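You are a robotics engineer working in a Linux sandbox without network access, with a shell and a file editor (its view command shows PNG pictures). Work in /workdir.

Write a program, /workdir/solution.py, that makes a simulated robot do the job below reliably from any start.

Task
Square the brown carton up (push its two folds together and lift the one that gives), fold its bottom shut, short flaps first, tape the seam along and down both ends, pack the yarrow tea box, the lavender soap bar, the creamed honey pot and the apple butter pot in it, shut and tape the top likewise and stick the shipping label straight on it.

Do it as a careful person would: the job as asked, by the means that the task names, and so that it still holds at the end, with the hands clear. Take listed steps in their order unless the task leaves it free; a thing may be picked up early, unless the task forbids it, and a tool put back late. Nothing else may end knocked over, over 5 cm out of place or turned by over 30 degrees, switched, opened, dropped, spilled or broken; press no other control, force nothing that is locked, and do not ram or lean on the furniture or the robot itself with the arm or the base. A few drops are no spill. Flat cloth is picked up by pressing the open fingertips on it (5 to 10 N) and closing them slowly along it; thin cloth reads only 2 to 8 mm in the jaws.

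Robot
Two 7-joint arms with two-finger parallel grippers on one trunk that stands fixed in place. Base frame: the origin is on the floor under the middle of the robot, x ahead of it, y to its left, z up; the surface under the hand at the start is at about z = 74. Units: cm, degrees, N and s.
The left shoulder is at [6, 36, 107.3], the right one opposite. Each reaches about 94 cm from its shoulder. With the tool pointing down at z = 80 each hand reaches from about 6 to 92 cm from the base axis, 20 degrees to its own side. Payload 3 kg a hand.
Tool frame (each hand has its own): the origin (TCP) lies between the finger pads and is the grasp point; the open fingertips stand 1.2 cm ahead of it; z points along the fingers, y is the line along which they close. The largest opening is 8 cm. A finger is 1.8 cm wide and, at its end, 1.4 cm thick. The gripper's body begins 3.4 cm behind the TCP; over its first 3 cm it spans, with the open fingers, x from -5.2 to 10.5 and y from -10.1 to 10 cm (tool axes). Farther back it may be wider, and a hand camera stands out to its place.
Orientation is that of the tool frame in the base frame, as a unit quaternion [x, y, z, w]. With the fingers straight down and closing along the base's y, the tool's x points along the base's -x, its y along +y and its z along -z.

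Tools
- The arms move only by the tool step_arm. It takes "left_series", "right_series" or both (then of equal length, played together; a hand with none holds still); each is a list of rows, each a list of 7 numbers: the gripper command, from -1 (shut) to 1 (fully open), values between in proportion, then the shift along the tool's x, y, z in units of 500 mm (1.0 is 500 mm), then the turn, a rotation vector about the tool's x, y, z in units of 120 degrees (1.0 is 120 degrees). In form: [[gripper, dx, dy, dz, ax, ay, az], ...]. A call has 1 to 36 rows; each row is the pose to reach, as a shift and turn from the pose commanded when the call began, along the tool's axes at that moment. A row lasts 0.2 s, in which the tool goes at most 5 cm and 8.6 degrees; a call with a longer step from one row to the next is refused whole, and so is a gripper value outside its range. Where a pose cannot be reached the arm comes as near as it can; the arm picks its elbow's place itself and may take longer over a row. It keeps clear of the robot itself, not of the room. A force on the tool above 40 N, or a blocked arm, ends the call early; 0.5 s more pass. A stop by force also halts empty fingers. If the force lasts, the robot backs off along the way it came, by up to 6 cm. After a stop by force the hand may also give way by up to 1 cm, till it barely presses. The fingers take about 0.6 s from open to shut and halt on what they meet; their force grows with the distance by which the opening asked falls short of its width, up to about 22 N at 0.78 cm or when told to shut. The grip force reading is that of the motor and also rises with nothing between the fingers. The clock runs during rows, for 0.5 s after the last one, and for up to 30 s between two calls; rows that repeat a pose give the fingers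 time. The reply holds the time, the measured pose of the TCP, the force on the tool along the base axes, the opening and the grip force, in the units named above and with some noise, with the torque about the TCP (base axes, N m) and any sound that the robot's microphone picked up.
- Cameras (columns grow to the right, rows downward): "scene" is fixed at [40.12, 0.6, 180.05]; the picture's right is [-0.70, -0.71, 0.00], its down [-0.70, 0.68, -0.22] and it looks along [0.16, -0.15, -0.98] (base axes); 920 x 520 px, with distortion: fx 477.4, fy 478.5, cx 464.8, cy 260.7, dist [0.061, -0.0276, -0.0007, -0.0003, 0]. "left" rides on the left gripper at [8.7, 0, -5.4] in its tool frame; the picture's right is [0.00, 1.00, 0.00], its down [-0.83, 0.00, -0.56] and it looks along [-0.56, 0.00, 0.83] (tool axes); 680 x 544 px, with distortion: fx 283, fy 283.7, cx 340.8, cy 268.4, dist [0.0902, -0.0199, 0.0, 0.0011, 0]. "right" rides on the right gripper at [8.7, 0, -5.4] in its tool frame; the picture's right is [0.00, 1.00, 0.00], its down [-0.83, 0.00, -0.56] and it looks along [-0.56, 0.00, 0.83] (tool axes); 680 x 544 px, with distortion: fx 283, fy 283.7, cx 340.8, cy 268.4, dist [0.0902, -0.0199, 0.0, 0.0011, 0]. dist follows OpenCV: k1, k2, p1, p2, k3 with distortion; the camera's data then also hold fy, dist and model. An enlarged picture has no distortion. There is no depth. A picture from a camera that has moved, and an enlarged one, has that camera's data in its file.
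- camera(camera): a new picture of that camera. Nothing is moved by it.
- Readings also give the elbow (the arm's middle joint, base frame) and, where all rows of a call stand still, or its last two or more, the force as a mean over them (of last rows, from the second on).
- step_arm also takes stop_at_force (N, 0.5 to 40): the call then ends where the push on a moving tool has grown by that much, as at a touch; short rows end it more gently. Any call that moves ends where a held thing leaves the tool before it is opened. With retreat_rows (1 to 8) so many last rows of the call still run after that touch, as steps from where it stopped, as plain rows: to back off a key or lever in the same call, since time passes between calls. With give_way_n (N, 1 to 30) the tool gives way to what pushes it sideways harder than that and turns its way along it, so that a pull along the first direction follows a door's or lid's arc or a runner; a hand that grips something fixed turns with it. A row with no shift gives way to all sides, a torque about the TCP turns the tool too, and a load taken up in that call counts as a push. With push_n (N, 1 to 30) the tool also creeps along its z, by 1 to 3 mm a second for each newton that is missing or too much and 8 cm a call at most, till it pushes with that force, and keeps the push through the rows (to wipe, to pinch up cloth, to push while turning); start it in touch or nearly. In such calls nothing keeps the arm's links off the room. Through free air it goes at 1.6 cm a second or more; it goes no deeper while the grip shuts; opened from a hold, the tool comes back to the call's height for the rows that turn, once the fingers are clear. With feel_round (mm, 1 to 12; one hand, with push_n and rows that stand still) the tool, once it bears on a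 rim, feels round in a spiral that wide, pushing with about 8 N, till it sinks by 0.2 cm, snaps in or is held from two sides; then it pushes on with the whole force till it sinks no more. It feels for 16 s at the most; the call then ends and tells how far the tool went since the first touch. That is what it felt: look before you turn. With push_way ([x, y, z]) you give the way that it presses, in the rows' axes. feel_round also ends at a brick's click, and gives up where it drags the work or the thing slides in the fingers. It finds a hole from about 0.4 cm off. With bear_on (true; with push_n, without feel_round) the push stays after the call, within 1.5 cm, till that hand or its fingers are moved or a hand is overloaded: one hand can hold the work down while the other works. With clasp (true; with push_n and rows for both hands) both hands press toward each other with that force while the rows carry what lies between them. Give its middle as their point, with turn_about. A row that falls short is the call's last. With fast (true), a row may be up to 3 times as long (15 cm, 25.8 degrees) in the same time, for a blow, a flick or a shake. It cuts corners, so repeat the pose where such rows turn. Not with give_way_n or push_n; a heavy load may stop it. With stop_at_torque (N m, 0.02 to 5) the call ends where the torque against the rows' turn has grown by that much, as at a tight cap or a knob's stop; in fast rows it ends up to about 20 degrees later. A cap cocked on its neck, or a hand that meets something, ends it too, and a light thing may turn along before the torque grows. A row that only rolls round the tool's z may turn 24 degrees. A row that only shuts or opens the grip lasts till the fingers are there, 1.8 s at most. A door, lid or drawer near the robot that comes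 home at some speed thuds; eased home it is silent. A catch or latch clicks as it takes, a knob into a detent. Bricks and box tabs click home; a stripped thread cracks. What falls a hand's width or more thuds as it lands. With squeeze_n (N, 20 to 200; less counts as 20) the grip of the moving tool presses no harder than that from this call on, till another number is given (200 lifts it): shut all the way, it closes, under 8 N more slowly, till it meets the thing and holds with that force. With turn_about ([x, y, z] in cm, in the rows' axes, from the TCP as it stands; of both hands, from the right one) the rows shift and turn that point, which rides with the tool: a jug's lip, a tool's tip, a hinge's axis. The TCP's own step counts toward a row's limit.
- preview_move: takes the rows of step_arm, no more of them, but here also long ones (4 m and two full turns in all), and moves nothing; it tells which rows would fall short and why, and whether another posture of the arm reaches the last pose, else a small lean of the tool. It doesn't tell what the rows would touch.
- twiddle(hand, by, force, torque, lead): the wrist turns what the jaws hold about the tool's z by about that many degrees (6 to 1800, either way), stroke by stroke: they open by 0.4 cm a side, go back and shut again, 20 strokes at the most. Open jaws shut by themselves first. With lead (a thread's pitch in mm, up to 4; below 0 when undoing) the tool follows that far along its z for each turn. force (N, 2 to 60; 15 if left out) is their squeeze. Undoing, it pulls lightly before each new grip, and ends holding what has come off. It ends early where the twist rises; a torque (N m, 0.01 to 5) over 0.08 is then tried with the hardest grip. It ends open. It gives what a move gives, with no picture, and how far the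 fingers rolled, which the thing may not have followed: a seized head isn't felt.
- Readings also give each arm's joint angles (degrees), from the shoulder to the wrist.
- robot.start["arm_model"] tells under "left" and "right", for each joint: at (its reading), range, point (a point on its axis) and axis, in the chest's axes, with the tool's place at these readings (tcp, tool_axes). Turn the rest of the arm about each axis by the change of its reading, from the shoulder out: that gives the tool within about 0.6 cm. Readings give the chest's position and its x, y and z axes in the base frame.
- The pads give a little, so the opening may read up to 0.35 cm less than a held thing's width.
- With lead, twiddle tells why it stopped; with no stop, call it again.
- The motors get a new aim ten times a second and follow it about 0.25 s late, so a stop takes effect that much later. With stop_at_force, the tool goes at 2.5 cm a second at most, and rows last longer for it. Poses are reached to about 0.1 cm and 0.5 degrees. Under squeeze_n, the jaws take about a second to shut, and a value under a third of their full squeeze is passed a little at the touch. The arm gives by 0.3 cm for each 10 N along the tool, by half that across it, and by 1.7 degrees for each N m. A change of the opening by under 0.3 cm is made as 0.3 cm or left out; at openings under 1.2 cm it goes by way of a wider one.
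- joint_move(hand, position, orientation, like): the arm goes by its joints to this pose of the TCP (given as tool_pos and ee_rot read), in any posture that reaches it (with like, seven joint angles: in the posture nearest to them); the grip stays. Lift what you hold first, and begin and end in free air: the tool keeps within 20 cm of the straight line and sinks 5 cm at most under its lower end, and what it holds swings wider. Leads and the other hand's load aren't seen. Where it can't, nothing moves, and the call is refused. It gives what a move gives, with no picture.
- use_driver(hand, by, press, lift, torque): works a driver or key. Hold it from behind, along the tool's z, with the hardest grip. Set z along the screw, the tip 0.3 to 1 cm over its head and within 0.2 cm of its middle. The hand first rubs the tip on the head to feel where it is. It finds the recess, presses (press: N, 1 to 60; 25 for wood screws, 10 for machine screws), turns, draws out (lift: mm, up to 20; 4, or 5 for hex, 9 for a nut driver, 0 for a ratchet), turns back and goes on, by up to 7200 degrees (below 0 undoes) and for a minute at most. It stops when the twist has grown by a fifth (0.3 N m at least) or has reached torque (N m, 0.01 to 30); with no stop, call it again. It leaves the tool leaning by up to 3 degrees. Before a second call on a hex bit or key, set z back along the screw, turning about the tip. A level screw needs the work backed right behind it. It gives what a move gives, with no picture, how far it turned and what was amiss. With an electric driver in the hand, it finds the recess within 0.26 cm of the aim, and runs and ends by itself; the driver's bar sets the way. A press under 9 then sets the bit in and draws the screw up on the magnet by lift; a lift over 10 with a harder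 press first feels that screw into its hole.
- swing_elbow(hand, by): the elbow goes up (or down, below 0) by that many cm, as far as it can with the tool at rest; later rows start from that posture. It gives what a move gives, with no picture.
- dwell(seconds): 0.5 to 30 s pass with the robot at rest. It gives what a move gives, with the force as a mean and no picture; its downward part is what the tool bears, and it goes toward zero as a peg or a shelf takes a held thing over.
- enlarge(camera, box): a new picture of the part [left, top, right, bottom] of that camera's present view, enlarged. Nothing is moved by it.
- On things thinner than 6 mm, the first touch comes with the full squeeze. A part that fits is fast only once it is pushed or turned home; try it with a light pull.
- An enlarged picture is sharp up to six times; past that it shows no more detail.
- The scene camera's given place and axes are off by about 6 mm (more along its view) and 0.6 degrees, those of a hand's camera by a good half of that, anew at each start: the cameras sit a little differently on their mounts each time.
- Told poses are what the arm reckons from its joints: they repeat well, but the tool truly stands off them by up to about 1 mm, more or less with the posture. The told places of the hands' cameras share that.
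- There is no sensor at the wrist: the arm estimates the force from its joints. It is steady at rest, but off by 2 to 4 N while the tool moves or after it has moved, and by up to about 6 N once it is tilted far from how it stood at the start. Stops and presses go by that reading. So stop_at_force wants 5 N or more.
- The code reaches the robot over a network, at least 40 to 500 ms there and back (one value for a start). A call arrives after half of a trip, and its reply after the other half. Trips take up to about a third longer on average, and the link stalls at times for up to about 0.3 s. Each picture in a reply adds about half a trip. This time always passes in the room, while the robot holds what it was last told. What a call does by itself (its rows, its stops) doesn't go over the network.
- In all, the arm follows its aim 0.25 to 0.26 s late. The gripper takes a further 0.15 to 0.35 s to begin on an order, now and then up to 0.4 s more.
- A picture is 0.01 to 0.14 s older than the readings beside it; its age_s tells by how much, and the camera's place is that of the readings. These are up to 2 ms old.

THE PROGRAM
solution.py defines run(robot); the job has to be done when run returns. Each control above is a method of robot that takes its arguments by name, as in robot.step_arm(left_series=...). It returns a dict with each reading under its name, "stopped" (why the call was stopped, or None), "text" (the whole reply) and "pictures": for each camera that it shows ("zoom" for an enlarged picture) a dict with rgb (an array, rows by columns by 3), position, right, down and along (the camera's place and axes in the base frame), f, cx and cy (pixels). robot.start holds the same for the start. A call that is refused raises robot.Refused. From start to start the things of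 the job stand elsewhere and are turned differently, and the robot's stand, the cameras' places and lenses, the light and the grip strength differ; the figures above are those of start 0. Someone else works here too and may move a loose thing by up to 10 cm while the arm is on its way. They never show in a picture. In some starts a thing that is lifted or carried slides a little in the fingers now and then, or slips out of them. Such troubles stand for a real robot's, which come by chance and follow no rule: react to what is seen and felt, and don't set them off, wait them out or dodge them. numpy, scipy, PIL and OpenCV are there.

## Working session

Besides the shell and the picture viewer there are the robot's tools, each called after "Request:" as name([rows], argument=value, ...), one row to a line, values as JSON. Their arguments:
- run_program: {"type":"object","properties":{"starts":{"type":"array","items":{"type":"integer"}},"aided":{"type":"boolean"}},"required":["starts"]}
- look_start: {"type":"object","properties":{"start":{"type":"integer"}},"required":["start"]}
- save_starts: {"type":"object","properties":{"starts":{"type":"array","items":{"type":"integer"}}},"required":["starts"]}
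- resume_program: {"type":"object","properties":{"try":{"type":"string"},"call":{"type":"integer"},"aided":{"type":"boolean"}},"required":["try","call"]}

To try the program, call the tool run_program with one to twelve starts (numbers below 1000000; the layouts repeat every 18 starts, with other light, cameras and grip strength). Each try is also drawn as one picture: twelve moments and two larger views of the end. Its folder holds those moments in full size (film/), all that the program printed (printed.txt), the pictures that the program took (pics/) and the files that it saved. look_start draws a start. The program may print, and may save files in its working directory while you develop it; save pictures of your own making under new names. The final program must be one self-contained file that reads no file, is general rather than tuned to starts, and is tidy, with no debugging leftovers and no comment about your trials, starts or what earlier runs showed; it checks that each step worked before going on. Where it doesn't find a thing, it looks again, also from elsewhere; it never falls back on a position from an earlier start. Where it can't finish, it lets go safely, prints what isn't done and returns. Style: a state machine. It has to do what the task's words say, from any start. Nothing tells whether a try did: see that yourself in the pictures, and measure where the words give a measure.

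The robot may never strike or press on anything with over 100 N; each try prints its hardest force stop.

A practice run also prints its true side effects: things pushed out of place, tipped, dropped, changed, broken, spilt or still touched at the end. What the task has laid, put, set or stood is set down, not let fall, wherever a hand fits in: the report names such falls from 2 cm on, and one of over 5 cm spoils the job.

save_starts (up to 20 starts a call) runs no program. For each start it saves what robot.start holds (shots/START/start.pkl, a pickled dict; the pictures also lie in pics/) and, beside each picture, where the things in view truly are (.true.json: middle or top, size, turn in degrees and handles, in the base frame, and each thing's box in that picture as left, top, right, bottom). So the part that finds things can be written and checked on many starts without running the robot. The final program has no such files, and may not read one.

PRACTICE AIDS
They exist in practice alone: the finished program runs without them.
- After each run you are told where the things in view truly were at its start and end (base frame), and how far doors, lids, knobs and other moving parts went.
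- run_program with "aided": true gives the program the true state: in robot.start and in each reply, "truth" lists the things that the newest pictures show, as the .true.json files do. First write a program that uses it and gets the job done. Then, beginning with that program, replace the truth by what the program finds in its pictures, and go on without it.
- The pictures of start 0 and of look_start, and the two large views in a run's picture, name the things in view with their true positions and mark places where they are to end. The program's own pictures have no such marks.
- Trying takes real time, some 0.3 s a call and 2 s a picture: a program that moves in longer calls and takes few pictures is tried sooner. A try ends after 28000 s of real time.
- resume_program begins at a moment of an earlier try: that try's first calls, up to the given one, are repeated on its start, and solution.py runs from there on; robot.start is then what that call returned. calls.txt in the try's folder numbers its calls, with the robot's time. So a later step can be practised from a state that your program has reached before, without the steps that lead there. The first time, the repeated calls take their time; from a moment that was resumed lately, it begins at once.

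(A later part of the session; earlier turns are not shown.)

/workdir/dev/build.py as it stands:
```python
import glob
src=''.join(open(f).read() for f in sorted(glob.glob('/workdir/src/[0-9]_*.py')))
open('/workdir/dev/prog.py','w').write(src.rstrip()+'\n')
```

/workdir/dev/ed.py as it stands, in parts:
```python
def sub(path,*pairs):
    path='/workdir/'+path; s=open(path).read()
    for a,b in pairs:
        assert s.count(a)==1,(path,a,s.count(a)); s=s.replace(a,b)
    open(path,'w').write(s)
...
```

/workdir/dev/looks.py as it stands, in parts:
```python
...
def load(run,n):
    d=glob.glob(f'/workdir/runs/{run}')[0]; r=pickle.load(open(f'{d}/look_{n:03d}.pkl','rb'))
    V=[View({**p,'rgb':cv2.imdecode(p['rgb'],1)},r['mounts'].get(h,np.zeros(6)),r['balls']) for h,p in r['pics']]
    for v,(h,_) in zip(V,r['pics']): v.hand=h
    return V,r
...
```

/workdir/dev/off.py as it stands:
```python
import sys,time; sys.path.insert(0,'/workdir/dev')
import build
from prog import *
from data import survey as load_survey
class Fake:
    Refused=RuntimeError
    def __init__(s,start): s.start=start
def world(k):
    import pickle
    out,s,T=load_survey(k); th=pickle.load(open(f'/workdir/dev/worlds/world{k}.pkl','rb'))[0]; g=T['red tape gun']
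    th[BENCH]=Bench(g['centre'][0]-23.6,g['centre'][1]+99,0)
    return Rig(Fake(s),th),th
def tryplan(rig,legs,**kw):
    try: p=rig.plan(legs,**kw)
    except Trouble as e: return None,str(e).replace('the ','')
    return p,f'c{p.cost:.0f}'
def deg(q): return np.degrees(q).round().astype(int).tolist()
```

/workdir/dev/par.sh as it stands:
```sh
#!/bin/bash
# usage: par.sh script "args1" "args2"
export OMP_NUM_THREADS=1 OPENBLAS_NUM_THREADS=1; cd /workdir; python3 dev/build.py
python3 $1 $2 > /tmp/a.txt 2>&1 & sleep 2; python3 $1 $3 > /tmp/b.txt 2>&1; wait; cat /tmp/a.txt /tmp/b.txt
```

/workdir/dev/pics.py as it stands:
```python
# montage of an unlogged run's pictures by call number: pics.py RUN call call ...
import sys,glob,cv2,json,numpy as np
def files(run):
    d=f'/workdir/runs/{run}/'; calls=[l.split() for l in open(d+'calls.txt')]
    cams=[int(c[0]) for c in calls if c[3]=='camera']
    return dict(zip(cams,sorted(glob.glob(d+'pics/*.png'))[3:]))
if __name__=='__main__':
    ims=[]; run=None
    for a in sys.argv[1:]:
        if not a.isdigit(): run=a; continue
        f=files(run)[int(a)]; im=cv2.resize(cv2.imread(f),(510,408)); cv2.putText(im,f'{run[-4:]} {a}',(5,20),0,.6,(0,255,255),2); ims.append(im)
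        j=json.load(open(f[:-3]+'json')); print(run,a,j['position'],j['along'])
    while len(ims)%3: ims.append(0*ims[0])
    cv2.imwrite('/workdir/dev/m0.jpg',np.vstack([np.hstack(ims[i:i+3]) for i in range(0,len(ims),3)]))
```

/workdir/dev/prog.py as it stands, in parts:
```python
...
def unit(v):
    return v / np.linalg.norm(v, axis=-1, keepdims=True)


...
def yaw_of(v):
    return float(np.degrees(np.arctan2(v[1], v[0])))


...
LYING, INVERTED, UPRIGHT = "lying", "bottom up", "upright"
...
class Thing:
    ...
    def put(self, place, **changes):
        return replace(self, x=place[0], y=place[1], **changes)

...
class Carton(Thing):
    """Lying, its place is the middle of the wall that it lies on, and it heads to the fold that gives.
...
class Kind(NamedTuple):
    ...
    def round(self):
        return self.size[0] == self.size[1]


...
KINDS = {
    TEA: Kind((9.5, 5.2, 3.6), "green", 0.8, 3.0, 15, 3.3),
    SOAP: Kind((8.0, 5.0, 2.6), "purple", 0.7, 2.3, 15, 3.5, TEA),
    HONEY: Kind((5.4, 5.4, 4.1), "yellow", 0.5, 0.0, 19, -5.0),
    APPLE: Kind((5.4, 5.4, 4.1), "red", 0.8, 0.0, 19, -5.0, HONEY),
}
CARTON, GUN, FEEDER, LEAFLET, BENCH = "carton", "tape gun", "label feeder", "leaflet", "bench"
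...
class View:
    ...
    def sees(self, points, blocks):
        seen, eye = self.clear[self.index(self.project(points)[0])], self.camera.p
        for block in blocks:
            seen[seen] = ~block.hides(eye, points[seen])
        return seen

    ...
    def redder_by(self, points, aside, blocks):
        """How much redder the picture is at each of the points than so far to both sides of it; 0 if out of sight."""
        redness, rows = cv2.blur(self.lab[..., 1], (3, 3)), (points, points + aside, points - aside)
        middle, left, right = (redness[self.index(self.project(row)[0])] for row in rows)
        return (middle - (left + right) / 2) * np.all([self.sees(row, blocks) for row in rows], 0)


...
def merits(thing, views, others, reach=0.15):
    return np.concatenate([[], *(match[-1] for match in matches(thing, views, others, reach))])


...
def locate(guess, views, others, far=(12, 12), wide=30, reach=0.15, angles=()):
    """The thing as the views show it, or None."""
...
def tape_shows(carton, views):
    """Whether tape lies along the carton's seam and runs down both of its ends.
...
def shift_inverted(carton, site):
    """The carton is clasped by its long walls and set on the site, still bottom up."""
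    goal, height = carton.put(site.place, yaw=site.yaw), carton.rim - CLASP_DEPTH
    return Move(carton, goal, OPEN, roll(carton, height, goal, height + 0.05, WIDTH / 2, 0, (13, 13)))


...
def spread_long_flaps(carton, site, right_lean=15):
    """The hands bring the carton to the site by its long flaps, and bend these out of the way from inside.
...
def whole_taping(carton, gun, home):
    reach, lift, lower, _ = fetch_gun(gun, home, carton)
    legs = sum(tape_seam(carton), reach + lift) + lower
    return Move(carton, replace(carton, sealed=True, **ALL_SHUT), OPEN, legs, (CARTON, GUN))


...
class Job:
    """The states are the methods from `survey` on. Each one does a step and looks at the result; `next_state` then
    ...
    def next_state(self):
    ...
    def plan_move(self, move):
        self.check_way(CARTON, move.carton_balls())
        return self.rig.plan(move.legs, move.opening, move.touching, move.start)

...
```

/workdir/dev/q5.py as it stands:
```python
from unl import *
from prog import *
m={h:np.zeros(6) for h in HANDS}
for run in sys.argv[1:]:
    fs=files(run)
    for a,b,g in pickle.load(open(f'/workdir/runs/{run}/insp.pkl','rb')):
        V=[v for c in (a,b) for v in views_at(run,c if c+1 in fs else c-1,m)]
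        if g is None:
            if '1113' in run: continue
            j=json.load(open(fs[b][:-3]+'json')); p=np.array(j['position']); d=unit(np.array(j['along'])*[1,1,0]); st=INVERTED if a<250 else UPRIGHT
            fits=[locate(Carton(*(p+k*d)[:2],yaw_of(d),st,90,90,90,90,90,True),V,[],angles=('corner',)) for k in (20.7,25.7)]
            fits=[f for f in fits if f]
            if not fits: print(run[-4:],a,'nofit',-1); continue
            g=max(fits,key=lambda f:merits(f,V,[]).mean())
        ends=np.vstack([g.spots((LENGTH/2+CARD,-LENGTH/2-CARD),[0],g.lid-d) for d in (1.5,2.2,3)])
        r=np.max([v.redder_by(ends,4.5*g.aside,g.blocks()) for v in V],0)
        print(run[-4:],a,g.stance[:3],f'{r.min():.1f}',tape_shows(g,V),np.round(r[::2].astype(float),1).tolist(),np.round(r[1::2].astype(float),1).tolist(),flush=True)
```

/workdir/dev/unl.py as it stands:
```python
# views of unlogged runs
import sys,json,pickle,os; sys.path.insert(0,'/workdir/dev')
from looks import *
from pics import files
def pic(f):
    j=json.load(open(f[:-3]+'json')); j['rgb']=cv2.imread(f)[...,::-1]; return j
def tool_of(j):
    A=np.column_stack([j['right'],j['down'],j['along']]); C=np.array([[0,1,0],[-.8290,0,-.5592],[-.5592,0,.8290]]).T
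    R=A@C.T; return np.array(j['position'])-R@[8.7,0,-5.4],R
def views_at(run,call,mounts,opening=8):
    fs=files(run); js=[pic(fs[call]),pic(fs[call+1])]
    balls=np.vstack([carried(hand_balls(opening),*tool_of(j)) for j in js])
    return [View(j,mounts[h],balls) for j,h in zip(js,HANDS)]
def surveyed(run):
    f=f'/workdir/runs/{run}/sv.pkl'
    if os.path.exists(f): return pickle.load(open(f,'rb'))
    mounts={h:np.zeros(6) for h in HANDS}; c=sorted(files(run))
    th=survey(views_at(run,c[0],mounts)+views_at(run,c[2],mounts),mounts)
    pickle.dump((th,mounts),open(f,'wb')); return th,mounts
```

```bash
cd /workdir/dev; export OMP_NUM_THREADS=1 OPENBLAS_NUM_THREADS=1; python3 - <<'EOF'
from ed import *
sub('src/3_vision.py',
('''        return (middle - (left + right) / 2) * np.all([self.sees(row, blocks) for row in rows], 0)
''','''        in_sight = self.sees(points, blocks) & self.sees(rows[1], []) & self.sees(rows[2], [])
        return (middle - (left + right) / 2) * in_sight
'''))
EOF
python3 build.py; cd ../runs; A=$(ls -d 085_* 080_* | tr '\n' ' '); B=$(ls -d 081_* 079_* | tr '\n' ' '); cd ../dev; (timeout 200 python3 q5.py $A > /tmp/a.txt 2>&1 &) ; timeout 200 python3 q5.py $B > /tmp/b.txt 2>&1; sleep 4; cat /tmp/a.txt /tmp/b.txt | sort -k4 -n | awk 'NR<=16||/False|nofit/'; cat /tmp/a.txt /tmp/b.txt | grep -c True; grep -h "^1049\|^1103" /tmp/a.txt /tmp/b.txt; grep -n -A14 "    def hides" prog.py
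```

```text
1050 312 nofit -1
1083 147 nofit -1
1093 160 nofit -1
1103 138 nofit -1
1103 192 nofit -1
1049 143 bot 0.0 False [0.1, 0.4, 0.0] [9.7, 10.3, 9.9]
1103 362 upr 0.0 False [0.0, 0.1, 1.9] [9.5, 9.8, 9.8]
1051 151 bot 4.6 True [6.5, 5.9, 4.6] [11.7, 11.2, 11.1]
1052 142 bot 4.8 True [8.1, 6.1, 4.8] [11.7, 12.0, 10.8]
1106 144 bot 4.8 True [6.5, 5.9, 4.8] [11.0, 10.4, 10.2]
1092 162 bot 5.0 True [7.0, 5.0, 5.2] [11.5, 10.8, 11.1]
1115 131 bot 5.0 True [5.0, 5.2, 5.5] [11.2, 10.4, 10.7]
1048 117 bot 5.1 True [6.0, 5.2, 5.1] [9.9, 10.0, 10.0]
1093 362 upr 5.1 True [5.5, 5.7, 5.1] [12.1, 12.1, 11.8]
1098 151 bot 5.1 True [7.7, 6.5, 5.1] [11.5, 11.4, 11.4]
1044 174 bot 5.2 True [5.4, 5.2, 5.8] [9.3, 9.5, 9.5]
63
1103 138 nofit -1
1103 192 nofit -1
1103 362 upr 0.0 False [0.0, 0.1, 1.9] [9.5, 9.8, 9.8]
1049 143 bot 0.0 False [0.1, 0.4, 0.0] [9.7, 10.3, 9.9]
1049 201 bot 6.4 True [6.6, 6.4, 7.0] [11.1, 10.6, 10.5]
1049 373 upr 7.3 True [7.3, 7.3, 7.5] [10.9, 10.9, 10.8]
154:    def hides(self, eye, points):
155-        """Which of the points lie behind the block, seen from the eye."""
156-        half = self.half * ([0.85, 0.85, 1] if self.round else 1) - 0.03
157-        inverse = np.linalg.inv(self.axes)
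158-        start, rays = inverse @ (eye - self.centre), inverse @ (points - eye).T + 1e-9
159-        one, two = (-half - start)[:, None] / rays, (half - start)[:, None] / rays
160-        enter, leave = np.minimum(one, two).max(0), np.maximum(one, two).min(0)
161-        return (enter < leave) & (enter < 1) & (leave > 0)
162-
163-
164-# -------------------------------------------------------------------------------- shapes of the things
165-
166-LENGTH, WIDTH, WALL, FLAP, CARD, TAPE = 24.0, 17.0, 10.1, 8.6, 0.35, 4.8
167-LYING, INVERTED, UPRIGHT = "lying", "bottom up", "upright"
168-
```

```bash
cd /workdir; python3 dev/build.py; cp dev/prog.py solution.py; cp dev/prog.py versions/v5.py
timeout 560 dev/par.sh dev/dry.py "0 2 4 6 8 10 12 14 16" "1 3 5 7 9 11 13 15 17" | cut -c1-150
```

```text
0 50s calls 250 looks 47 T798 [(54, -22, -90), (53, -21, 60), (55, -24, 20)] OK make_room c1 appl
2 64s calls 262 looks 50 T825 [(58, -22, -90), (53, -21, 60), (55, -24, 20)] OK make_room c1 yarr,make_room c4 lave
4 38s calls 235 looks 42 T764 [(50, -10, -90), (53, -17, 60), (53, -17, 20)] OK tape c20
6 38s calls 243 looks 45 T778 [(60, -19, -90), (59, -17, 60), (61, -20, 20)] OK make_room c1 yarr
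8 49s calls 249 looks 45 T795 [(58, -25, -90), (49, -25, 60), (51, -28, 20)] OK make_room c1 yarr
10 39s calls 242 looks 44 T785 [(54, -10, -90), (53, -21, 60), (53, -21, 20)] OK 
12 56s calls 259 looks 48 T814 [(58, -22, -90), (53, -21, 60), (55, -24, 20)] OK make_room c2 yarr,make_room c1 appl
14 57s calls 265 looks 52 T834 [(59, -25, -90), (54, -21, 60), (56, -24, 20)] OK make_room SLIDE lave c1,make_room c3 lave,make_room c1 appl
16 38s calls 241 looks 44 T783 [(59, -16, -90), (54, -21, 60), (56, -24, 20)] OK 
1 52s calls 247 looks 47 T790 [(54, -16, -90), (53, -21, 60), (55, -24, 20)] OK make_room c1 yarr
3 49s calls 250 looks 47 T798 [(58, -19, -90), (49, -25, 60), (51, -28, 20)] OK make_room c1 yarr
5 36s calls 238 looks 45 T763 [(71, -13, -90), (62, -9, 60), (62, -9, 20)] OK make_room c1 yarr
7 43s calls 252 looks 47 T804 [(63, -16, -90), (54, -21, 60), (56, -24, 20)] OK make_room c1 yarr
9 43s calls 252 looks 47 T804 [(63, -22, -90), (54, -21, 60), (56, -24, 20)] OK make_room c1 lave
11 46s calls 250 looks 45 T796 [(59, -10, -90), (58, -9, 60), (63, -15, 20)] OK make_room c1 lave
13 53s calls 254 looks 49 T809 [(58, -16, -90), (53, -21, 60), (55, -24, 20)] OK make_room SLIDE yarr c1,make_room c1 lave
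15 91s calls 294 looks 62 T905 [(67, -19, -90), (62, -13, 60), (62, -13, 20)] OK make_room SLIDE yarr c2,make_room c2 yarr,make_room SLIDE lave !cream
17 47s calls 245 looks 44 T794 [(49, -22, -90), (52, -21, 60), (55, -24, 20)] OK 
```

```bash
cd /workdir/dev; export OMP_NUM_THREADS=1 OPENBLAS_NUM_THREADS=1; cat > q7.py <<'EOF'
from unl import *
from prog import *
m={h:np.zeros(6) for h in HANDS}
for run in ('079_start1050','081_start1083','081_start1093','085_start1103'):
    fs=files(run)
    for a,b,g in pickle.load(open(f'/workdir/runs/{run}/insp.pkl','rb')):
        if g: continue
        V=[v for c in (a,b) for v in views_at(run,c if c+1 in fs else c-1,m)]
        j=json.load(open(fs[b][:-3]+'json')); p=np.array(j['position']); d=unit(np.array(j['along'])*[1,1,0])
        fits=[locate(Carton(*(p+k*d)[:2],yaw_of(d),INVERTED if a<250 else UPRIGHT,c,90,90,90,90,True),V,[],angles=('corner',)) for k in (16,19,22,25,28) for c in (90,)]
        fits=[f for f in fits if f]
        print(run[-4:],a,tape_shows(max(fits,key=lambda f:merits(f,V,[]).mean()),V) if fits else 'nofit',flush=True)
EOF
cat > q8.py <<'EOF'
from off import *
for k,c,fold,tape,taped in ((9,Carton(47.4,-16.3,63,UPRIGHT,90,-32,0,-16,0),(54,-21),(56,-24),[INVERTED]),(15,Carton(57.3,-14.6,19.7,INVERTED,90,46,89,42,89),(62,-13),(62,-13),[]),
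                            (11,Carton(63,-15,20,UPRIGHT,90,35,89,45,89),(58,-9),(63,-15),[INVERTED])):
    rig,th=world(k); j=Job(rig.robot); j.things.update({n:t for n,t in th.items() if n not in KINDS}); j.things[CARTON]=c; j.gun_home=j.gun; j.taped=taped
    j.fold_site,j.tape_site=Carton(*fold,60,INVERTED,90),Carton(*tape,20,INVERTED,90)
    if k==11: j.packed=dict.fromkeys(KINDS)
    print(k,j.next_state().__name__)
    if k==9: j.things[CARTON]=g=c.put(j.fold_site.place); print(' then',j.next_state().__name__,round(j.plan_move(spread_long_flaps(g,j.fold_site)).cost,1))
    if k==15: print(' shift',round(j.plan_move(shift_inverted(c,j.tape_site)).cost,1))
    if k==11: print(' tape',round(j.plan_move(whole_taping(c,j.gun,j.gun_home)).cost,1))
EOF
(timeout 120 python3 q7.py > /tmp/a.txt 2>&1 &); timeout 120 python3 q8.py; sleep 20; cat /tmp/a.txt; cd ..; cmp solution.py dev/prog.py && echo same; grep -nE "^(import|from) " solution.py; grep -nE "open\(|pickle|imwrite|truth|/workdir|TODO|\b1[01][0-9][0-9]\b" solution.py; grep -n "print(" solution.py; awk 'length>120' solution.py | wc -l; cd /tmp && python3 -c "
import runpy; print(callable(runpy.run_path('/workdir/solution.py')['run']))"
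```

```text
9 move_back
 then spread 2.5
15 move_back
 shift 4.1
11 tape
 tape 11.0
1050 138 True
1050 312 True
1083 147 nofit
1093 160 nofit
1103 138 nofit
1103 192 nofit
same
7:from collections import Counter
8:from contextlib import contextmanager, suppress
9:from dataclasses import dataclass, replace
10:from functools import lru_cache
11:from itertools import product
12:from typing import NamedTuple
14:import cv2
15:import numpy as np
16:from scipy.optimize import least_squares
17:from scipy.spatial.transform import Rotation
1746:                print(f"{state.__name__}: {trouble}")
1749:            print("Not done:", part)
2175:                print(f"tape: {trouble}")
0
True
```

```bash
cd /workdir && cmp solution.py versions/v5.py && python3 -c "import ast;t=ast.parse(open('solution.py').read());print('ok', any(getattr(n,'name','')=='run' for n in t.body))"; wc -l solution.py
```

```text
ok True
2332 solution.py
```

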